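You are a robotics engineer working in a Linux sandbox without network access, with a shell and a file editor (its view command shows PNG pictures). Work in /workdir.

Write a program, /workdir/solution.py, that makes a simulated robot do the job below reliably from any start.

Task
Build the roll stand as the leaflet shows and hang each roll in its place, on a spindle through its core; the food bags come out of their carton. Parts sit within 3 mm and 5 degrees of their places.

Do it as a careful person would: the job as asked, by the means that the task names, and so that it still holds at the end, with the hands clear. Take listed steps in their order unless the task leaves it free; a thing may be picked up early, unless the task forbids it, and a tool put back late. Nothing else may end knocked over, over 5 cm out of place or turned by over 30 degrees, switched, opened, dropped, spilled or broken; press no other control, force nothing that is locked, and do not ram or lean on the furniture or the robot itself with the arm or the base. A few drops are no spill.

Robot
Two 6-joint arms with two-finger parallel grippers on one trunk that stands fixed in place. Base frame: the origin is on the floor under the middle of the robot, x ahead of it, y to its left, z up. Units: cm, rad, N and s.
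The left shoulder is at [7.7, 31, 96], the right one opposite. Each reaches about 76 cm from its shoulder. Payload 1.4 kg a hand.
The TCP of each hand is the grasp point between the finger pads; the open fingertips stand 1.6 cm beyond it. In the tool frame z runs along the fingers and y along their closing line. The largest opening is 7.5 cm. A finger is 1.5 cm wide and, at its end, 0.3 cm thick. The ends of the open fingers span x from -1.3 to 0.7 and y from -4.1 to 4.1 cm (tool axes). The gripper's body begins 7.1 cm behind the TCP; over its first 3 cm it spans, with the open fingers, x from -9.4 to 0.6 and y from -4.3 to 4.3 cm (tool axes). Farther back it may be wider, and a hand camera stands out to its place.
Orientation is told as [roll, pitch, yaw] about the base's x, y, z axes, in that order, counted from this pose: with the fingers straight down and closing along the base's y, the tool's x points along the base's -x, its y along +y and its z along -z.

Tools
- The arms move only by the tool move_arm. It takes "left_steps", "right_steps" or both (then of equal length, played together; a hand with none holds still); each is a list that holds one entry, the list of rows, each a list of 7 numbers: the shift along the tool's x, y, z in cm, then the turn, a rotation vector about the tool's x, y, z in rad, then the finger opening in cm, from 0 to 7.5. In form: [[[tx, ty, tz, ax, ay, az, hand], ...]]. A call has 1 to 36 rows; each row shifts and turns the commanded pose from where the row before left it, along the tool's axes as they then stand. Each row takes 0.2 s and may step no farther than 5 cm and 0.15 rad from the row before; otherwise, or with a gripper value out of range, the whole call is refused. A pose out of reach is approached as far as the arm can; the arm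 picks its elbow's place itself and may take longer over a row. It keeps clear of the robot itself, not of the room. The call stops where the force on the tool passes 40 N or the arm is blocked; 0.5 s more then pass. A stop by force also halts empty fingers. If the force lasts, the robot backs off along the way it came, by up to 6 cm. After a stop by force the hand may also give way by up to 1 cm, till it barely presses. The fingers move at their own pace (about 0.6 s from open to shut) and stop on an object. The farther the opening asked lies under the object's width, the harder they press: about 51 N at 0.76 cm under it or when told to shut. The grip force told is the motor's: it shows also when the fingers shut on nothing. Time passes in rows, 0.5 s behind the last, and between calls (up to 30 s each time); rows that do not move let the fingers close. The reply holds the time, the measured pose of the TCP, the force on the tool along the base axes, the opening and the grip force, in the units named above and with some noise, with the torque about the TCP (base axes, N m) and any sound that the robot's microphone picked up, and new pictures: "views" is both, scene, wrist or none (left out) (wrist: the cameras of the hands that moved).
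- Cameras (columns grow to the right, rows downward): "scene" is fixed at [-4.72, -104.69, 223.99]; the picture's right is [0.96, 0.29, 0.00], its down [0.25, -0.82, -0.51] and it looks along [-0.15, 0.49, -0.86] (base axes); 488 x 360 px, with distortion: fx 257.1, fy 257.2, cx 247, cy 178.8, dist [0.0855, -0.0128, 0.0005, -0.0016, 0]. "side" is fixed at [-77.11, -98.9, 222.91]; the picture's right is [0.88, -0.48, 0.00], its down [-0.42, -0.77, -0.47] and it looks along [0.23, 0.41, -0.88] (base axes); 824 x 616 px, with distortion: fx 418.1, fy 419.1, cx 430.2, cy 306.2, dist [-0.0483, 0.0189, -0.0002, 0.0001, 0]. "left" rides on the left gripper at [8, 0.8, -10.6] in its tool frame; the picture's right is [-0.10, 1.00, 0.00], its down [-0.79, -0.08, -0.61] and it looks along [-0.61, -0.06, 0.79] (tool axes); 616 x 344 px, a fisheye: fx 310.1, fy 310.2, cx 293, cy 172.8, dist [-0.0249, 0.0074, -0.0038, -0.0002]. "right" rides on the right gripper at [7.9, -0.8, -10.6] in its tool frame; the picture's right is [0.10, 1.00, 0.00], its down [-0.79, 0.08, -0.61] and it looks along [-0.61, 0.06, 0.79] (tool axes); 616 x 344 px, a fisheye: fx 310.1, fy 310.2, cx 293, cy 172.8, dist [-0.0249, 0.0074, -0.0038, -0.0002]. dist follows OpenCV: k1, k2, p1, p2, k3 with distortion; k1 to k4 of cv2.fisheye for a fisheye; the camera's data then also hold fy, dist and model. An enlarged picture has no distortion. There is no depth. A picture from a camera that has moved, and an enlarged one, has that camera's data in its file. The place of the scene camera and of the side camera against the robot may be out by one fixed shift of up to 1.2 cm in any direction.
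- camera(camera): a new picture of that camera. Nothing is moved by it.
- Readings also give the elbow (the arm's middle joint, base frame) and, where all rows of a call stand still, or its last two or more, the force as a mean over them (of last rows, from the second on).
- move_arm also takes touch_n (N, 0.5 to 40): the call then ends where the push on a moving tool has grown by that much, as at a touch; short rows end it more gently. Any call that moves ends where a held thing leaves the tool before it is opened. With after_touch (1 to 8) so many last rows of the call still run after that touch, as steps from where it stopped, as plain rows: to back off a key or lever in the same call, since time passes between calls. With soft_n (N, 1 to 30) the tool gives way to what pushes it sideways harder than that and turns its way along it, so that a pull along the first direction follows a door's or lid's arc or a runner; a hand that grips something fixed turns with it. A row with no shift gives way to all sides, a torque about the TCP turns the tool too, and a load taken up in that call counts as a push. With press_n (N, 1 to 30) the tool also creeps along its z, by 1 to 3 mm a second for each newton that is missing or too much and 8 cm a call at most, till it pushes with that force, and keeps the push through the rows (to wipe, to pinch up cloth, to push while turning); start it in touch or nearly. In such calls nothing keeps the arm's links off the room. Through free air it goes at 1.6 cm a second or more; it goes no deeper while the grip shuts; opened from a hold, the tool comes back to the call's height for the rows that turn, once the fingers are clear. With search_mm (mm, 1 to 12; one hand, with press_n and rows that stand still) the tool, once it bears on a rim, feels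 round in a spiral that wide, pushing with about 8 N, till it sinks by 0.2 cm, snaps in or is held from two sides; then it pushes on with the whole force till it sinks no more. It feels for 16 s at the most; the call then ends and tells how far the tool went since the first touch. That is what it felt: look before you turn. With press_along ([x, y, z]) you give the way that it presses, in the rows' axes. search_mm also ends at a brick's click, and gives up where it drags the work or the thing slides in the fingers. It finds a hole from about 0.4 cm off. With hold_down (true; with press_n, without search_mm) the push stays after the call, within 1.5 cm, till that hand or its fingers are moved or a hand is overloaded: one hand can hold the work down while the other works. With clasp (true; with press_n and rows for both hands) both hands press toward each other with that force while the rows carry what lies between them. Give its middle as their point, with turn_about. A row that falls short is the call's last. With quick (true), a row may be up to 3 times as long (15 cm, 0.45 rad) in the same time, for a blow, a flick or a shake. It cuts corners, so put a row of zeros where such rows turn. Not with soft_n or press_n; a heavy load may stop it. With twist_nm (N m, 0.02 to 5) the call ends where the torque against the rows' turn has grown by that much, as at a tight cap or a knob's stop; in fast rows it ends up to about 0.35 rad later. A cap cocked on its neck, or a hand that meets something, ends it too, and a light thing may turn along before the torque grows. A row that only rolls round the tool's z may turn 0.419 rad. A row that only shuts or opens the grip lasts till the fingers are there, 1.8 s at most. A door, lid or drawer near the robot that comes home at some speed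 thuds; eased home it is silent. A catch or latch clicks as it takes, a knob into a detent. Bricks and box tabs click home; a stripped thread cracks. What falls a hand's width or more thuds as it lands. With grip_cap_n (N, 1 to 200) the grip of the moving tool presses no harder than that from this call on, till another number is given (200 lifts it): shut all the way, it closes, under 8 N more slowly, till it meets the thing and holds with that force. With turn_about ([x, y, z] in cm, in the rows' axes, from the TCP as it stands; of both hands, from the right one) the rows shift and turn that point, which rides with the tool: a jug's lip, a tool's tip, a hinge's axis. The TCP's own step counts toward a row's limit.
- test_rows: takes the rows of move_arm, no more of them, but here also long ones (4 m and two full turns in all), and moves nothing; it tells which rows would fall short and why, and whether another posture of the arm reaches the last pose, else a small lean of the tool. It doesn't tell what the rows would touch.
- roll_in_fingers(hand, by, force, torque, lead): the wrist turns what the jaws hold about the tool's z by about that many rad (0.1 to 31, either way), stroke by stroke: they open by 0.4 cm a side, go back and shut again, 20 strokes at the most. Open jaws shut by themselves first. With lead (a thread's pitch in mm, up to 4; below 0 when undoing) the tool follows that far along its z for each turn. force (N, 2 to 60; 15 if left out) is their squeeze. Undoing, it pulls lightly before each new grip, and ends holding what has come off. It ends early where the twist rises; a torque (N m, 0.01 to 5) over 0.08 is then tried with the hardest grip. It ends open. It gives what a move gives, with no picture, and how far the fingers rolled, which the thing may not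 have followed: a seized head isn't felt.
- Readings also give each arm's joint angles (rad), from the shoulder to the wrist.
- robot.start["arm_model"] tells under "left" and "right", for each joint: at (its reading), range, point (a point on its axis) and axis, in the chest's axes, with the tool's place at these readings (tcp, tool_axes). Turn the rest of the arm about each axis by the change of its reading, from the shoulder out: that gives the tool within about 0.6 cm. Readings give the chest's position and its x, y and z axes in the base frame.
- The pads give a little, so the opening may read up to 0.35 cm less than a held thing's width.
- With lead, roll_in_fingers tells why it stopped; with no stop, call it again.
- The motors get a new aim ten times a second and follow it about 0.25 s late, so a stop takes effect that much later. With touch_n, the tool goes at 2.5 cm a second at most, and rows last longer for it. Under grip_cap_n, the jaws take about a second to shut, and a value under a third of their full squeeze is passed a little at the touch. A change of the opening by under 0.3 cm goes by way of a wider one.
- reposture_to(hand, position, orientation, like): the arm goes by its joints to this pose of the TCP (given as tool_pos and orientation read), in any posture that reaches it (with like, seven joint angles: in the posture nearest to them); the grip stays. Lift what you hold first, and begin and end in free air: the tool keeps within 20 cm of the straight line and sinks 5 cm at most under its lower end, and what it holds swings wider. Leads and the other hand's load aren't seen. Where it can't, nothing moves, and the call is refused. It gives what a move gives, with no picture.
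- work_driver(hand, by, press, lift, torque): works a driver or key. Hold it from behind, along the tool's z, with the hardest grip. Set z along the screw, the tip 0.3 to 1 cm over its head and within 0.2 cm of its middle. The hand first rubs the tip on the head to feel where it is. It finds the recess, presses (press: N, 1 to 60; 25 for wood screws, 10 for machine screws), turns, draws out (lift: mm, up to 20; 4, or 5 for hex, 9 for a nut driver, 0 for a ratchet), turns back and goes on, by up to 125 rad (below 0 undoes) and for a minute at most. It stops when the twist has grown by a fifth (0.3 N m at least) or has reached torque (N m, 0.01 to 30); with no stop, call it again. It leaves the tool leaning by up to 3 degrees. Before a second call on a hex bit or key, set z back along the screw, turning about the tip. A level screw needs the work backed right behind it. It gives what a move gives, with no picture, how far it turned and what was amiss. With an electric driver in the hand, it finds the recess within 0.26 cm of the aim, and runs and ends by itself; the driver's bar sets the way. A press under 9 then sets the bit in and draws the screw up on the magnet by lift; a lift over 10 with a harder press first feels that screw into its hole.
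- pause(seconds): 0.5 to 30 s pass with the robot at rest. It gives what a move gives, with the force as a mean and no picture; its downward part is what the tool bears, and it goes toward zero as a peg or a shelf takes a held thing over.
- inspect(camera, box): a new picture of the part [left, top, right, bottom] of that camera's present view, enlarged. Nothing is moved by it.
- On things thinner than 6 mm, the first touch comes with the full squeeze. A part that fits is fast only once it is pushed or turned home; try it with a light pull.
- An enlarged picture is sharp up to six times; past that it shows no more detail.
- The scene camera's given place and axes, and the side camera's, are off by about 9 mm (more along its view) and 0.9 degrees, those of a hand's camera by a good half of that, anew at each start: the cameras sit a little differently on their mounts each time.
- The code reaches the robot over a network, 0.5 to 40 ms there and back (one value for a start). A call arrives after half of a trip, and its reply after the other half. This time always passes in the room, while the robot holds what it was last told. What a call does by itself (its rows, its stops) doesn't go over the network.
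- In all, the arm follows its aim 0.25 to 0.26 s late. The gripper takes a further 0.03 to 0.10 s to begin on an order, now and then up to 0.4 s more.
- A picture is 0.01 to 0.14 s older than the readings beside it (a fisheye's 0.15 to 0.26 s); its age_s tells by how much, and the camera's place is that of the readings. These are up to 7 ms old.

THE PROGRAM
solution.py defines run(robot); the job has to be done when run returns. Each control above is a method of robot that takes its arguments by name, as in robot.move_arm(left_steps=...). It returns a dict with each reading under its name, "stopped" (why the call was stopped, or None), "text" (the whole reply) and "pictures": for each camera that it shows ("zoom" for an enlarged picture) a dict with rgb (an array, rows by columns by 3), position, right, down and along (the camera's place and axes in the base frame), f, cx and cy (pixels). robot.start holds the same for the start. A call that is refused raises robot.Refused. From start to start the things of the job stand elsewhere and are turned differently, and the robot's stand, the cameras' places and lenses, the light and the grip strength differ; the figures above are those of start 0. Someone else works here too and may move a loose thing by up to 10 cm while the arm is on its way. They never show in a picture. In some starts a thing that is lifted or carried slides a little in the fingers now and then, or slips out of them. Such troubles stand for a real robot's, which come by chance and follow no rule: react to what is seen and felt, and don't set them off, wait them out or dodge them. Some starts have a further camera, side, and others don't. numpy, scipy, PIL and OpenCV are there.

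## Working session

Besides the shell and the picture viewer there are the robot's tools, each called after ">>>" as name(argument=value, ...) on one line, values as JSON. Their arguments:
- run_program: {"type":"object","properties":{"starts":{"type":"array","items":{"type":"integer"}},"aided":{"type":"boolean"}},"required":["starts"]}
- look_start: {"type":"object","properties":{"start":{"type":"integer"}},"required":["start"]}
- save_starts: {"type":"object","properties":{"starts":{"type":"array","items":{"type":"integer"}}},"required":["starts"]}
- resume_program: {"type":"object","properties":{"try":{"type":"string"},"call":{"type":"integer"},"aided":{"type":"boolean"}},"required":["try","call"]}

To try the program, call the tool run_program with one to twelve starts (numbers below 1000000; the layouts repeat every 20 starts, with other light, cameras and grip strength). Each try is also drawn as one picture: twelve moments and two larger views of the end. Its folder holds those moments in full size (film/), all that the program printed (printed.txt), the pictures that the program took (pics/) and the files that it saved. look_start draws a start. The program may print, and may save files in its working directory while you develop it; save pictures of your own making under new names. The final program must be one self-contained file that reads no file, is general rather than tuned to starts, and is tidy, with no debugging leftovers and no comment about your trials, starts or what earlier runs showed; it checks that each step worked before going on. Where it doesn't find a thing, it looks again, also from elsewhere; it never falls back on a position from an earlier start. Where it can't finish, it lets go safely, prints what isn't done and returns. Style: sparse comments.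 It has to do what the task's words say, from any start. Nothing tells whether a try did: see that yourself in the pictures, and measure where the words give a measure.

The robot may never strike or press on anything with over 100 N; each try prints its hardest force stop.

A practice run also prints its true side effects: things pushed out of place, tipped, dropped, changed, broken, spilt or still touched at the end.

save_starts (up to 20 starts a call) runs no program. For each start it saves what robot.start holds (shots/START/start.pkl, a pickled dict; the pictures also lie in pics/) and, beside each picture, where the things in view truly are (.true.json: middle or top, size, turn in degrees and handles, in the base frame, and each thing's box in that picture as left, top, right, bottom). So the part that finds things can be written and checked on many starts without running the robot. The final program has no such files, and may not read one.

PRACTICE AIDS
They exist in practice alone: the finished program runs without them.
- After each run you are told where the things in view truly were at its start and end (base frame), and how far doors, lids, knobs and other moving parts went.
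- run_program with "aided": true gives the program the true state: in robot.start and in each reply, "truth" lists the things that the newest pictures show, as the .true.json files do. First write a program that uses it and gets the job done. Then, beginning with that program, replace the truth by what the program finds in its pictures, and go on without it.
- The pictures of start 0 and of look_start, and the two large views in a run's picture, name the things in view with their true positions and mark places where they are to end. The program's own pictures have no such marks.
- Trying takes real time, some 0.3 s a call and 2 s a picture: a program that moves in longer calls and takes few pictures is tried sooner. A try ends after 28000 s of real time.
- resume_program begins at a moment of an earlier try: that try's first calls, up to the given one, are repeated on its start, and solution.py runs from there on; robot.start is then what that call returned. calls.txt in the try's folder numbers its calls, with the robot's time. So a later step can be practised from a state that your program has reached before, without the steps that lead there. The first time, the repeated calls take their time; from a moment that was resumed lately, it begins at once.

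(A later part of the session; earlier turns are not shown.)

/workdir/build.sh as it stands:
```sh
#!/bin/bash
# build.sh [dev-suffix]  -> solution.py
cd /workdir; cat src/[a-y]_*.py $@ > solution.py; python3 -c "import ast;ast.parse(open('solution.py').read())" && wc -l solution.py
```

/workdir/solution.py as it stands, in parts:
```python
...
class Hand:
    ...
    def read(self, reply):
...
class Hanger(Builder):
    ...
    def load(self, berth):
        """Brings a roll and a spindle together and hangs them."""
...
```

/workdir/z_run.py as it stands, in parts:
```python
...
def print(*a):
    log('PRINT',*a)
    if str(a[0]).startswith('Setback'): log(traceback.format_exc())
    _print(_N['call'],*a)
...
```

>>> run_program(starts=[2,5,8,9,10,14,16,19], aided=true)

```text
start 2: the program crashed; ended at 0 s after 0 calls; force stops 0; side effects: none; picture: runs/022_start2/film.png
truly, at the start (base frame, cm): roll stand base middle [46.5, -8.0, 76.1], turned -87.0 degrees; slotted side panel middle [44.1, 34.4, 80.9], turned 3.0 degrees; notched tie rail middle [44.5, 26.8, 77.1], turned 3.0 degrees; slotted side panel middle [44.3, 30.6, 80.9], turned 3.0 degrees; notched tie rail middle [44.7, 23.0, 77.1], turned 3.0 degrees; roll spindle middle [44.9, 19.7, 76.5], turned 3.0 degrees; white food bag roll middle [43.3, -49.0, 77.0], turned 3.0 degrees; roll spindle middle [44.6, 42.5, 74.1], turned 2.0 degrees; blue cling film roll middle [48.0, -34.1, 76.5], turned 3.0 degrees; roll spindle middle [45.3, 13.1, 76.5], turned 3.0 degrees; brown baking paper roll middle [47.6, -26.8, 76.9], turned 3.0 degrees; roll spindle middle [45.5, 9.8, 76.5], turned 3.0 degrees; silver foil roll middle [48.4, -41.4, 76.5], turned 3.0 degrees; opened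 carton middle [49.0, -48.6, 78.3], turned -87.0 degrees; green parts board middle [57.0, -7.4, 75.1], turned -87.0 degrees
truly, at the end (base frame, cm): roll stand base middle [46.5, -8.0, 76.1], turned -87.0 degrees; slotted side panel middle [44.1, 34.4, 80.9], turned 3.0 degrees; notched tie rail middle [44.5, 26.8, 77.1], turned 3.0 degrees; slotted side panel middle [44.3, 30.6, 80.9], turned 3.0 degrees; notched tie rail middle [44.7, 23.0, 77.1], turned 3.0 degrees; roll spindle middle [44.9, 19.7, 76.5], turned 3.0 degrees; white food bag roll middle [43.3, -49.0, 77.0], turned 3.0 degrees; roll spindle middle [44.6, 42.5, 74.1], turned 2.0 degrees; blue cling film roll middle [48.0, -34.1, 76.5], turned 3.0 degrees; roll spindle middle [45.3, 13.1, 76.5], turned 3.0 degrees; brown baking paper roll middle [47.6, -26.8, 76.9], turned 3.0 degrees; roll spindle middle [45.5, 9.8, 76.5], turned 3.0 degrees; silver foil roll middle [48.4, -41.4, 76.5], turned 3.0 degrees; opened carton middle [49.0, -48.6, 78.3], turned -87.0 degrees; green parts board middle [57.0, -7.4, 75.1], turned -87.0 degrees
Traceback (most recent call last):
  File "solution.py", line 2516, in run
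    try: _run(r)
         ~~~~^^^
  File "solution.py", line 2367, in run
    done = job.work()
  File "solution.py", line 2341, in work
    self.survey()
    ~~~~~~~~~~~^^
  File "solution.py", line 2258, in survey
    self.find_board()
    ~~~~~~~~~~~~~~~^^
  File "solution.py", line 2438, in g
    log(name, *map(show, a), {kk: show(v) for kk, v in k.items()} or '')
    ~~~^^^^^^^^^^^^^^^^^^^^^^^^^^^^^^^^^^^^^^^^^^^^^^^^^^^^^^^^^^^^^^^^^
  File "solution.py", line 2379, in log
    print(f"c{_N['call']}", *a, file=_LOG, flush=True)
    ~~~~~^^^^^^^^^^^^^^^^^^^^^^^^^^^^^^^^^^^^^^^^^^^^^
TypeError: print() got an unexpected keyword argument 'file'

During handling of the above exception, another exception occurred:

Traceback (most recent call last):
  File "solution.py", line 2517, in run
    except Exception as e: log(traceback.format_exc());_print('CRASH',_N['call'],repr(e))
                           ~~~^^^^^^^^^^^^^^^^^^^^^^^^
  File "solution.py", line 2379, in log
    print(f"c{_N['call']}", *a, file=_LOG, flush=True)
    ~~~~~^^^^^^^^^^^^^^^^^^^^^^^^^^^^^^^^^^^^^^^^^^^^^
TypeError: print() got an unexpected keyword argument 'file'

start 5: the program crashed; ended at 0 s after 0 calls; force stops 0; side effects: none; picture: runs/022_start5/film.png
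truly, at the start (base frame, cm): roll stand base middle [45.9, 4.5, 76.1], turned 88.0 degrees; slotted side panel middle [46.7, 44.4, 80.9], turned -1.0 degrees; notched tie rail middle [46.6, 36.8, 77.1], turned -1.0 degrees; slotted side panel middle [46.6, 40.6, 80.9], turned -1.0 degrees; notched tie rail middle [46.5, 33.0, 77.1], turned -1.0 degrees; roll spindle middle [46.5, 29.7, 76.5], turned -1.0 degrees; white food bag roll middle [40.2, -38.7, 77.0], turned -1.0 degrees; roll spindle middle [46.4, 26.4, 76.5], turned -1.0 degrees; blue cling film roll middle [45.9, -24.2, 76.5], turned -1.0 degrees; roll spindle middle [46.4, 23.1, 76.5], turned -1.0 degrees; brown baking paper roll middle [45.9, -16.9, 76.9], turned -1.0 degrees; roll spindle middle [46.4, 19.8, 76.5], turned -1.0 degrees; silver foil roll middle [45.8, -31.5, 76.5], turned -1.0 degrees; opened carton middle [45.9, -38.8, 78.3], turned -91.0 degrees; green parts board middle [56.7, 1.8, 75.1], turned -91.0 degrees
truly, at the end (base frame, cm): roll stand base middle [45.9, 4.5, 76.1], turned 88.0 degrees; slotted side panel middle [46.7, 44.4, 80.9], turned -1.0 degrees; notched tie rail middle [46.6, 36.8, 77.1], turned -1.0 degrees; slotted side panel middle [46.6, 40.6, 80.9], turned -1.0 degrees; notched tie rail middle [46.5, 33.0, 77.1], turned -1.0 degrees; roll spindle middle [46.5, 29.7, 76.5], turned -1.0 degrees; white food bag roll middle [40.2, -38.7, 77.0], turned -1.0 degrees; roll spindle middle [46.4, 26.4, 76.5], turned -1.0 degrees; blue cling film roll middle [45.9, -24.2, 76.5], turned -1.0 degrees; roll spindle middle [46.4, 23.1, 76.5], turned -1.0 degrees; brown baking paper roll middle [45.9, -16.9, 76.9], turned -1.0 degrees; roll spindle middle [46.4,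 19.8, 76.5], turned -1.0 degrees; silver foil roll middle [45.8, -31.5, 76.5], turned -1.0 degrees; opened carton middle [45.9, -38.8, 78.3], turned -91.0 degrees; green parts board middle [56.7, 1.8, 75.1], turned -91.0 degrees
Traceback (most recent call last):
  File "solution.py", line 2516, in run
    try: _run(r)
         ~~~~^^^
  File "solution.py", line 2367, in run
    done = job.work()
  File "solution.py", line 2341, in work
    self.survey()
    ~~~~~~~~~~~^^
  File "solution.py", line 2258, in survey
    self.find_board()
    ~~~~~~~~~~~~~~~^^
  File "solution.py", line 2438, in g
    log(name, *map(show, a), {kk: show(v) for kk, v in k.items()} or '')
    ~~~^^^^^^^^^^^^^^^^^^^^^^^^^^^^^^^^^^^^^^^^^^^^^^^^^^^^^^^^^^^^^^^^^
  File "solution.py", line 2379, in log
    print(f"c{_N['call']}", *a, file=_LOG, flush=True)
    ~~~~~^^^^^^^^^^^^^^^^^^^^^^^^^^^^^^^^^^^^^^^^^^^^^
TypeError: print() got an unexpected keyword argument 'file'

During handling of the above exception, another exception occurred:

Traceback (most recent call last):
  File "solution.py", line 2517, in run
    except Exception as e: log(traceback.format_exc());_print('CRASH',_N['call'],repr(e))
                           ~~~^^^^^^^^^^^^^^^^^^^^^^^^
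  File "solution.py", line 2379, in log
    print(f"c{_N['call']}", *a, file=_LOG, flush=True)
    ~~~~~^^^^^^^^^^^^^^^^^^^^^^^^^^^^^^^^^^^^^^^^^^^^^
TypeError: print() got an unexpected keyword argument 'file'

start 8: the program crashed; ended at 0 s after 0 calls; force stops 0; side effects: none; picture: runs/022_start8/film.png
truly, at the start (base frame, cm): roll stand base middle [47.7, -3.4, 76.1], turned -92.0 degrees; slotted side panel middle [48.9, 39.1, 80.9], turned -2.0 degrees; notched tie rail middle [48.7, 31.5, 77.1], turned -2.0 degrees; slotted side panel middle [48.8, 35.3, 80.9], turned -2.0 degrees; notched tie rail middle [48.6, 27.7, 77.1], turned -2.0 degrees; roll spindle middle [48.5, 24.4, 76.5], turned -2.0 degrees; white food bag roll middle [43.9, -54.8, 75.6], turned -10.0 degrees; roll spindle middle [48.4, 21.1, 76.5], turned -2.0 degrees; blue cling film roll middle [46.9, -29.5, 76.5], turned -2.0 degrees; roll spindle middle [48.3, 17.8, 76.5], turned -2.0 degrees; brown baking paper roll middle [47.2, -22.2, 76.9], turned -2.0 degrees; roll spindle middle [48.2, 14.5, 76.5], turned -2.0 degrees; silver foil roll middle [46.7, -36.8, 76.5], turned -2.0 degrees; opened carton middle [46.8, -44.1, 78.3], turned -92.0 degrees; green parts board middle [58.2, -3.7, 75.1], turned -92.0 degrees; roll stand leaflet middle [75.4, -26.2, 88.0], turned -92.0 degrees
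truly, at the end (base frame, cm): roll stand base middle [47.7, -3.4, 76.1], turned -92.0 degrees; slotted side panel middle [48.9, 39.1, 80.9], turned -2.0 degrees; notched tie rail middle [48.7, 31.5, 77.1], turned -2.0 degrees; slotted side panel middle [48.8, 35.3, 80.9], turned -2.0 degrees; notched tie rail middle [48.6, 27.7, 77.1], turned -2.0 degrees; roll spindle middle [48.5, 24.4, 76.5], turned -2.0 degrees; white food bag roll middle [43.9, -54.8, 75.6], turned -10.0 degrees; roll spindle middle [48.4, 21.1, 76.5], turned -2.0 degrees; blue cling film roll middle [46.9, -29.5, 76.5], turned -2.0 degrees; roll spindle middle [48.3, 17.8, 76.5], turned -2.0 degrees; brown baking paper roll middle [47.2, -22.2, 76.9], turned -2.0 degrees; roll spindle middle [48.2, 14.5, 76.5], turned -2.0 degrees; silver foil roll middle [46.7, -36.8, 76.5], turned -2.0 degrees; opened carton middle [46.8, -44.1, 78.3], turned -92.0 degrees; green parts board middle [58.2, -3.7, 75.1], turned -92.0 degrees; roll stand leaflet middle [75.4, -26.2, 88.0], turned -92.0 degrees
Traceback (most recent call last):
  File "solution.py", line 2516, in run
    try: _run(r)
         ~~~~^^^
  File "solution.py", line 2367, in run
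    done = job.work()
  File "solution.py", line 2341, in work
    self.survey()
    ~~~~~~~~~~~^^
  File "solution.py", line 2258, in survey
    self.find_board()
    ~~~~~~~~~~~~~~~^^
  File "solution.py", line 2438, in g
    log(name, *map(show, a), {kk: show(v) for kk, v in k.items()} or '')
    ~~~^^^^^^^^^^^^^^^^^^^^^^^^^^^^^^^^^^^^^^^^^^^^^^^^^^^^^^^^^^^^^^^^^
  File "solution.py", line 2379, in log
    print(f"c{_N['call']}", *a, file=_LOG, flush=True)
    ~~~~~^^^^^^^^^^^^^^^^^^^^^^^^^^^^^^^^^^^^^^^^^^^^^
TypeError: print() got an unexpected keyword argument 'file'

During handling of the above exception, another exception occurred:

Traceback (most recent call last):
  File "solution.py", line 2517, in run
    except Exception as e: log(traceback.format_exc());_print('CRASH',_N['call'],repr(e))
                           ~~~^^^^^^^^^^^^^^^^^^^^^^^^
  File "solution.py", line 2379, in log
    print(f"c{_N['call']}", *a, file=_LOG, flush=True)
    ~~~~~^^^^^^^^^^^^^^^^^^^^^^^^^^^^^^^^^^^^^^^^^^^^^
TypeError: print() got an unexpected keyword argument 'file'

start 9: the program crashed; ended at 0 s after 0 calls; force stops 0; side effects: none; picture: runs/022_start9/film.png
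truly, at the start (base frame, cm): roll stand base middle [35.4, 11.1, 76.1], turned -90.0 degrees; slotted side panel middle [35.1, 53.6, 80.9], turned 0.0 degrees; notched tie rail middle [35.2, 46.0, 77.1], turned 0.0 degrees; slotted side panel middle [35.1, 49.8, 80.9], turned 0.0 degrees; notched tie rail middle [35.2, 42.2, 77.1], turned 0.0 degrees; roll spindle middle [35.2, 38.9, 76.5], turned 0.0 degrees; white food bag roll middle [30.3, -29.6, 77.0], turned 0.0 degrees; roll spindle middle [35.3, 35.6, 76.5], turned 0.0 degrees; blue cling film roll middle [43.0, -14.7, 76.5], turned 1.0 degrees; roll spindle middle [35.3, 32.3, 76.5], turned 0.0 degrees; brown baking paper roll middle [35.6, -7.7, 76.9], turned 0.0 degrees; roll spindle middle [35.3, 29.0, 76.5], turned 0.0 degrees; silver foil roll middle [35.7, -22.3, 76.5], turned 0.0 degrees; green parts board middle [45.9, 11.2, 75.1], turned -90.0 degrees; opened carton middle [36.0, -29.6, 78.3], turned -90.0 degrees; roll stand leaflet middle [64.0, -10.7, 88.0], turned -90.0 degrees
truly, at the end (base frame, cm): roll stand base middle [35.4, 11.1, 76.1], turned -90.0 degrees; slotted side panel middle [35.1, 53.6, 80.9], turned 0.0 degrees; notched tie rail middle [35.2, 46.0, 77.1], turned 0.0 degrees; slotted side panel middle [35.1, 49.8, 80.9], turned 0.0 degrees; notched tie rail middle [35.2, 42.2, 77.1], turned 0.0 degrees; roll spindle middle [35.2, 38.9, 76.5], turned 0.0 degrees; white food bag roll middle [30.3, -29.6, 77.0], turned 0.0 degrees; roll spindle middle [35.3, 35.6, 76.5], turned 0.0 degrees; blue cling film roll middle [43.0, -14.7, 76.5], turned 1.0 degrees; roll spindle middle [35.3, 32.3, 76.5], turned 0.0 degrees; brown baking paper roll middle [35.6, -7.7, 76.9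], turned 0.0 degrees; roll spindle middle [35.3, 29.0, 76.5], turned 0.0 degrees; silver foil roll middle [35.7, -22.3, 76.5], turned 0.0 degrees; green parts board middle [45.9, 11.2, 75.1], turned -90.0 degrees; opened carton middle [36.0, -29.6, 78.3], turned -90.0 degrees; roll stand leaflet middle [64.0, -10.7, 88.0], turned -90.0 degrees
Traceback (most recent call last):
  File "solution.py", line 2516, in run
    try: _run(r)
         ~~~~^^^
  File "solution.py", line 2367, in run
    done = job.work()
  File "solution.py", line 2341, in work
    self.survey()
    ~~~~~~~~~~~^^
  File "solution.py", line 2258, in survey
    self.find_board()
    ~~~~~~~~~~~~~~~^^
  File "solution.py", line 2438, in g
    log(name, *map(show, a), {kk: show(v) for kk, v in k.items()} or '')
    ~~~^^^^^^^^^^^^^^^^^^^^^^^^^^^^^^^^^^^^^^^^^^^^^^^^^^^^^^^^^^^^^^^^^
  File "solution.py", line 2379, in log
    print(f"c{_N['call']}", *a, file=_LOG, flush=True)
    ~~~~~^^^^^^^^^^^^^^^^^^^^^^^^^^^^^^^^^^^^^^^^^^^^^
TypeError: print() got an unexpected keyword argument 'file'

During handling of the above exception, another exception occurred:

Traceback (most recent call last):
  File "solution.py", line 2517, in run
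    except Exception as e: log(traceback.format_exc());_print('CRASH',_N['call'],repr(e))
                           ~~~^^^^^^^^^^^^^^^^^^^^^^^^
  File "solution.py", line 2379, in log
    print(f"c{_N['call']}", *a, file=_LOG, flush=True)
    ~~~~~^^^^^^^^^^^^^^^^^^^^^^^^^^^^^^^^^^^^^^^^^^^^^
TypeError: print() got an unexpected keyword argument 'file'

start 10: the program crashed; ended at 0 s after 0 calls; force stops 0; side effects: none; picture: runs/022_start10/film.png
truly, at the start (base frame, cm): roll stand base middle [41.2, -13.3, 76.1], turned -90.0 degrees; slotted side panel middle [41.3, 29.2, 80.9], turned 0.0 degrees; notched tie rail middle [41.3, 21.6, 77.1], turned 0.0 degrees; slotted side panel middle [41.3, 25.4, 80.9], turned 0.0 degrees; notched tie rail middle [41.3, 17.8, 77.1], turned 0.0 degrees; roll spindle middle [41.3, 14.5, 76.5], turned 0.0 degrees; white food bag roll middle [26.3, -52.8, 76.7], turned 88.0 degrees; roll spindle middle [41.3, 11.2, 76.5], turned 0.0 degrees; blue cling film roll middle [45.7, -39.8, 76.5], turned -170.0 degrees; roll spindle middle [41.3, 7.9, 76.5], turned 0.0 degrees; brown baking paper roll middle [41.2, -32.1, 76.9], turned 0.0 degrees; roll spindle middle [41.3, 4.6, 76.5], turned 0.0 degrees; silver foil roll middle [41.1, -46.7, 76.5], turned 0.0 degrees; opened carton middle [41.3, -54.0, 78.3], turned -90.0 degrees; green parts board middle [51.7, -13.3, 75.1], turned -90.0 degrees; roll stand leaflet middle [69.5, -35.4, 88.0], turned -90.0 degrees
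truly, at the end (base frame, cm): roll stand base middle [41.2, -13.3, 76.1], turned -90.0 degrees; slotted side panel middle [41.3, 29.2, 80.9], turned 0.0 degrees; notched tie rail middle [41.3, 21.6, 77.1], turned 0.0 degrees; slotted side panel middle [41.3, 25.4, 80.9], turned 0.0 degrees; notched tie rail middle [41.3, 17.8, 77.1], turned 0.0 degrees; roll spindle middle [41.3, 14.5, 76.5], turned 0.0 degrees; white food bag roll middle [26.3, -52.8, 76.7], turned 88.0 degrees; roll spindle middle [41.3, 11.2, 76.5], turned 0.0 degrees; blue cling film roll middle [45.7, -39.8, 76.5], turned -170.0 degrees; roll spindle middle [41.3, 7.9, 76.5], turned 0.0 degrees; brown baking paper roll middle [41.2, -32.1, 76.9], turned 0.0 degrees; roll spindle middle [41.3, 4.6, 76.5], turned 0.0 degrees; silver foil roll middle [41.1, -46.7, 76.5], turned 0.0 degrees; opened carton middle [41.3, -54.0, 78.3], turned -90.0 degrees; green parts board middle [51.7, -13.3, 75.1], turned -90.0 degrees; roll stand leaflet middle [69.5, -35.4, 88.0], turned -90.0 degrees
Traceback (most recent call last):
  File "solution.py", line 2516, in run
    try: _run(r)
         ~~~~^^^
  File "solution.py", line 2367, in run
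    done = job.work()
  File "solution.py", line 2341, in work
    self.survey()
    ~~~~~~~~~~~^^
  File "solution.py", line 2258, in survey
    self.find_board()
    ~~~~~~~~~~~~~~~^^
  File "solution.py", line 2438, in g
    log(name, *map(show, a), {kk: show(v) for kk, v in k.items()} or '')
    ~~~^^^^^^^^^^^^^^^^^^^^^^^^^^^^^^^^^^^^^^^^^^^^^^^^^^^^^^^^^^^^^^^^^
  File "solution.py", line 2379, in log
    print(f"c{_N['call']}", *a, file=_LOG, flush=True)
    ~~~~~^^^^^^^^^^^^^^^^^^^^^^^^^^^^^^^^^^^^^^^^^^^^^
TypeError: print() got an unexpected keyword argument 'file'

During handling of the above exception, another exception occurred:

Traceback (most recent call last):
  File "solution.py", line 2517, in run
    except Exception as e: log(traceback.format_exc());_print('CRASH',_N['call'],repr(e))
                           ~~~^^^^^^^^^^^^^^^^^^^^^^^^
  File "solution.py", line 2379, in log
    print(f"c{_N['call']}", *a, file=_LOG, flush=True)
    ~~~~~^^^^^^^^^^^^^^^^^^^^^^^^^^^^^^^^^^^^^^^^^^^^^
TypeError: print() got an unexpected keyword argument 'file'

start 14: the program crashed; ended at 0 s after 0 calls; force stops 0; side effects: none; picture: runs/022_start14/film.png
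truly, at the start (base frame, cm): roll stand base middle [43.6, -4.6, 76.1], turned 88.0 degrees; slotted side panel middle [47.1, 37.2, 80.9], turned -1.0 degrees; notched tie rail middle [47.0, 29.6, 77.1], turned -1.0 degrees; slotted side panel middle [47.0, 33.4, 80.9], turned -1.0 degrees; notched tie rail middle [47.0, 25.8, 77.1], turned -1.0 degrees; roll spindle middle [46.9, 22.5, 76.5], turned -1.0 degrees; white food bag roll middle [40.8, -45.9, 77.0], turned -1.0 degrees; roll spindle middle [46.9, 19.2, 76.5], turned -1.0 degrees; blue cling film roll middle [46.4, -31.4, 76.5], turned -1.0 degrees; roll spindle middle [46.9, 15.9, 76.5], turned -1.0 degrees; brown baking paper roll middle [46.5, -24.1, 76.9], turned -1.0 degrees; roll spindle middle [46.8, 12.6, 76.5], turned -1.0 degrees; silver foil roll middle [42.1, -38.6, 76.5], turned 180.0 degrees; opened carton middle [46.5, -46.0, 78.3], turned -91.0 degrees; green parts board middle [57.2, -5.4, 75.1], turned -91.0 degrees; roll stand leaflet middle [74.8, -27.5, 88.0], turned -91.0 degrees
truly, at the end (base frame, cm): roll stand base middle [43.6, -4.6, 76.1], turned 88.0 degrees; slotted side panel middle [47.1, 37.2, 80.9], turned -1.0 degrees; notched tie rail middle [47.0, 29.6, 77.1], turned -1.0 degrees; slotted side panel middle [47.0, 33.4, 80.9], turned -1.0 degrees; notched tie rail middle [47.0, 25.8, 77.1], turned -1.0 degrees; roll spindle middle [46.9, 22.5, 76.5], turned -1.0 degrees; white food bag roll middle [40.8, -45.9, 77.0], turned -1.0 degrees; roll spindle middle [46.9, 19.2, 76.5], turned -1.0 degrees; blue cling film roll middle [46.4, -31.4, 76.5], turned -1.0 degrees; roll spindle middle [46.9, 15.9, 76.5], turned -1.0 degrees; brown baking paper roll middle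 [46.5, -24.1, 76.9], turned -1.0 degrees; roll spindle middle [46.8, 12.6, 76.5], turned -1.0 degrees; silver foil roll middle [42.1, -38.6, 76.5], turned 180.0 degrees; opened carton middle [46.5, -46.0, 78.3], turned -91.0 degrees; green parts board middle [57.2, -5.4, 75.1], turned -91.0 degrees; roll stand leaflet middle [74.8, -27.5, 88.0], turned -91.0 degrees
Traceback (most recent call last):
  File "solution.py", line 2516, in run
    try: _run(r)
         ~~~~^^^
  File "solution.py", line 2367, in run
    done = job.work()
  File "solution.py", line 2341, in work
    self.survey()
    ~~~~~~~~~~~^^
  File "solution.py", line 2258, in survey
    self.find_board()
    ~~~~~~~~~~~~~~~^^
  File "solution.py", line 2438, in g
    log(name, *map(show, a), {kk: show(v) for kk, v in k.items()} or '')
    ~~~^^^^^^^^^^^^^^^^^^^^^^^^^^^^^^^^^^^^^^^^^^^^^^^^^^^^^^^^^^^^^^^^^
  File "solution.py", line 2379, in log
    print(f"c{_N['call']}", *a, file=_LOG, flush=True)
    ~~~~~^^^^^^^^^^^^^^^^^^^^^^^^^^^^^^^^^^^^^^^^^^^^^
TypeError: print() got an unexpected keyword argument 'file'

During handling of the above exception, another exception occurred:

Traceback (most recent call last):
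  File "solution.py", line 2517, in run
    except Exception as e: log(traceback.format_exc());_print('CRASH',_N['call'],repr(e))
                           ~~~^^^^^^^^^^^^^^^^^^^^^^^^
  File "solution.py", line 2379, in log
    print(f"c{_N['call']}", *a, file=_LOG, flush=True)
    ~~~~~^^^^^^^^^^^^^^^^^^^^^^^^^^^^^^^^^^^^^^^^^^^^^
TypeError: print() got an unexpected keyword argument 'file'

start 16: the program crashed; ended at 0 s after 0 calls; force stops 0; side effects: none; picture: runs/022_start16/film.png
truly, at the start (base frame, cm): roll stand base middle [45.0, -2.5, 76.1], turned -90.0 degrees; slotted side panel middle [45.3, 40.0, 80.9], turned 0.0 degrees; notched tie rail middle [45.2, 32.4, 77.1], turned 0.0 degrees; slotted side panel middle [45.2, 36.2, 80.9], turned 0.0 degrees; notched tie rail middle [45.2, 28.6, 77.1], turned 0.0 degrees; roll spindle middle [45.2, 25.3, 76.5], turned 0.0 degrees; white food bag roll middle [39.2, -43.2, 77.0], turned 0.0 degrees; roll spindle middle [45.1, 22.0, 76.5], turned 0.0 degrees; blue cling film roll middle [41.8, -33.4, 76.5], turned -16.0 degrees; roll spindle middle [45.1, 18.7, 76.5], turned 0.0 degrees; brown baking paper roll middle [44.8, -21.3, 76.9], turned 0.0 degrees; roll spindle middle [45.1, 15.4, 76.5], turned 0.0 degrees; silver foil roll middle [40.4, -54.1, 75.3], turned 170.0 degrees; opened carton middle [44.9, -43.2, 78.3], turned -90.0 degrees; green parts board middle [55.5, -2.6, 75.1], turned -90.0 degrees; roll stand leaflet middle [73.2, -24.7, 88.0], turned -90.0 degrees
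truly, at the end (base frame, cm): roll stand base middle [45.0, -2.5, 76.1], turned -90.0 degrees; slotted side panel middle [45.3, 40.0, 80.9], turned 0.0 degrees; notched tie rail middle [45.2, 32.4, 77.1], turned 0.0 degrees; slotted side panel middle [45.2, 36.2, 80.9], turned 0.0 degrees; notched tie rail middle [45.2, 28.6, 77.1], turned 0.0 degrees; roll spindle middle [45.2, 25.3, 76.5], turned 0.0 degrees; white food bag roll middle [39.2, -43.2, 77.0], turned 0.0 degrees; roll spindle middle [45.1, 22.0, 76.5], turned 0.0 degrees; blue cling film roll middle [41.8, -33.4, 76.5], turned -16.0 degrees; roll spindle middle [45.1, 18.7, 76.5], turned 0.0 degrees; brown baking paper roll middle [44.8, -21.3, 76.9], turned 0.0 degrees; roll spindle middle [45.1, 15.4, 76.5], turned 0.0 degrees; silver foil roll middle [40.4, -54.1, 75.3], turned 170.0 degrees; opened carton middle [44.9, -43.2, 78.3], turned -90.0 degrees; green parts board middle [55.5, -2.6, 75.1], turned -90.0 degrees; roll stand leaflet middle [73.2, -24.7, 88.0], turned -90.0 degrees
Traceback (most recent call last):
  File "solution.py", line 2516, in run
    try: _run(r)
         ~~~~^^^
  File "solution.py", line 2367, in run
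    done = job.work()
  File "solution.py", line 2341, in work
    self.survey()
    ~~~~~~~~~~~^^
  File "solution.py", line 2258, in survey
    self.find_board()
    ~~~~~~~~~~~~~~~^^
  File "solution.py", line 2438, in g
    log(name, *map(show, a), {kk: show(v) for kk, v in k.items()} or '')
    ~~~^^^^^^^^^^^^^^^^^^^^^^^^^^^^^^^^^^^^^^^^^^^^^^^^^^^^^^^^^^^^^^^^^
  File "solution.py", line 2379, in log
    print(f"c{_N['call']}", *a, file=_LOG, flush=True)
    ~~~~~^^^^^^^^^^^^^^^^^^^^^^^^^^^^^^^^^^^^^^^^^^^^^
TypeError: print() got an unexpected keyword argument 'file'

During handling of the above exception, another exception occurred:

Traceback (most recent call last):
  File "solution.py", line 2517, in run
    except Exception as e: log(traceback.format_exc());_print('CRASH',_N['call'],repr(e))
                           ~~~^^^^^^^^^^^^^^^^^^^^^^^^
  File "solution.py", line 2379, in log
    print(f"c{_N['call']}", *a, file=_LOG, flush=True)
    ~~~~~^^^^^^^^^^^^^^^^^^^^^^^^^^^^^^^^^^^^^^^^^^^^^
TypeError: print() got an unexpected keyword argument 'file'

start 19: the program crashed; ended at 0 s after 0 calls; force stops 0; side effects: none; picture: runs/022_start19/film.png
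truly, at the start (base frame, cm): roll stand base middle [34.0, -4.8, 76.1], turned -90.0 degrees; slotted side panel middle [34.0, 37.7, 80.9], turned 0.0 degrees; notched tie rail middle [34.0, 30.1, 77.1], turned 0.0 degrees; slotted side panel middle [34.0, 33.9, 80.9], turned 0.0 degrees; notched tie rail middle [34.0, 26.3, 77.1], turned 0.0 degrees; roll spindle middle [34.0, 23.0, 76.5], turned 0.0 degrees; white food bag roll middle [19.4, -46.1, 76.7], turned 94.0 degrees; roll spindle middle [34.0, 19.7, 76.5], turned 0.0 degrees; blue cling film roll middle [34.0, -30.9, 76.5], turned 0.0 degrees; roll spindle middle [34.0, 16.4, 76.5], turned 0.0 degrees; brown baking paper roll middle [34.0, -23.6, 76.9], turned 0.0 degrees; roll spindle middle [34.0, 13.1, 76.5], turned 0.0 degrees; silver foil roll middle [33.4, -52.9, 75.3], turned -5.0 degrees; opened carton middle [34.2, -45.5, 78.3], turned -90.0 degrees; green parts board middle [44.5, -4.8, 75.1], turned -90.0 degrees; roll stand leaflet middle [62.4, -26.8, 88.0], turned -90.0 degrees
truly, at the end (base frame, cm): roll stand base middle [34.0, -4.8, 76.1], turned -90.0 degrees; slotted side panel middle [34.0, 37.7, 80.9], turned 0.0 degrees; notched tie rail middle [34.0, 30.1, 77.1], turned 0.0 degrees; slotted side panel middle [34.0, 33.9, 80.9], turned 0.0 degrees; notched tie rail middle [34.0, 26.3, 77.1], turned 0.0 degrees; roll spindle middle [34.0, 23.0, 76.5], turned 0.0 degrees; white food bag roll middle [19.4, -46.1, 76.7], turned 94.0 degrees; roll spindle middle [34.0, 19.7, 76.5], turned 0.0 degrees; blue cling film roll middle [34.0, -30.9, 76.5], turned 0.0 degrees; roll spindle middle [34.0, 16.4, 76.5], turned 0.0 degrees; brown baking paper roll middle [34.0, -23.6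, 76.9], turned 0.0 degrees; roll spindle middle [34.0, 13.1, 76.5], turned 0.0 degrees; silver foil roll middle [33.4, -52.9, 75.3], turned -5.0 degrees; opened carton middle [34.2, -45.5, 78.3], turned -90.0 degrees; green parts board middle [44.5, -4.8, 75.1], turned -90.0 degrees; roll stand leaflet middle [62.4, -26.8, 88.0], turned -90.0 degrees
Traceback (most recent call last):
  File "solution.py", line 2516, in run
    try: _run(r)
         ~~~~^^^
  File "solution.py", line 2367, in run
    done = job.work()
  File "solution.py", line 2341, in work
    self.survey()
    ~~~~~~~~~~~^^
  File "solution.py", line 2258, in survey
    self.find_board()
    ~~~~~~~~~~~~~~~^^
  File "solution.py", line 2438, in g
    log(name, *map(show, a), {kk: show(v) for kk, v in k.items()} or '')
    ~~~^^^^^^^^^^^^^^^^^^^^^^^^^^^^^^^^^^^^^^^^^^^^^^^^^^^^^^^^^^^^^^^^^
  File "solution.py", line 2379, in log
    print(f"c{_N['call']}", *a, file=_LOG, flush=True)
    ~~~~~^^^^^^^^^^^^^^^^^^^^^^^^^^^^^^^^^^^^^^^^^^^^^
TypeError: print() got an unexpected keyword argument 'file'

During handling of the above exception, another exception occurred:

Traceback (most recent call last):
  File "solution.py", line 2517, in run
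    except Exception as e: log(traceback.format_exc());_print('CRASH',_N['call'],repr(e))
                           ~~~^^^^^^^^^^^^^^^^^^^^^^^^
  File "solution.py", line 2379, in log
    print(f"c{_N['call']}", *a, file=_LOG, flush=True)
    ~~~~~^^^^^^^^^^^^^^^^^^^^^^^^^^^^^^^^^^^^^^^^^^^^^
TypeError: print() got an unexpected keyword argument 'file'
```

```bash
cd /workdir && rm -rf runs/022_* && python3 - <<'E'
s=open('/workdir/z_dev.py').read()
s=s.replace('''    print(f"c{_N['call']}", *a, file=_LOG, flush=True)''','''    _LOG.write(' '.join([f"c{_N['call']}", *map(str, a)]) + '\\n'); _LOG.flush()''')
open('/workdir/z_dev.py','w').write(s)
E
cat > smoke.py <<'E'
"""runs solution.py against a robot that always answers with the start's readings, for a few calls"""
import pickle,runpy,os,sys
os.makedirs('/tmp/smoke',exist_ok=True);os.chdir('/tmp/smoke')
class Robot:
    class Refused(Exception): pass
    start=pickle.load(open('/workdir/shots/0/start.pkl','rb'));n=0
    def __getattr__(s,name):
        def f(**k):
            Robot.n+=1
            if Robot.n>7: raise SystemExit('smoke ok')
            r=dict(s.start);r['stopped']=None;r['text']='';r['pictures']={**r['pictures'],'zoom':r['pictures']['left']};return r
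        return f
runpy.run_path('/workdir/solution.py')['run'](Robot())
E
./build.sh z_dev.py z_run.py && python3 smoke.py; tail -5 /tmp/smoke/log.txt
```

```text
2518 solution.py
c5 jaws right 6.00 
c6     -> w 7.53
c6 watch right . {'span': '.', 'margin': '7.00', 'steep': '0.70', 'unlike': '.'}
c6 go right (36.3,-3.2,104.5|164,6,168) 
c7     ->  off (-7.14,-13.19,-5.48|-15.3,7.6,11) F 1,0,0 w 7.53smoke ok
```

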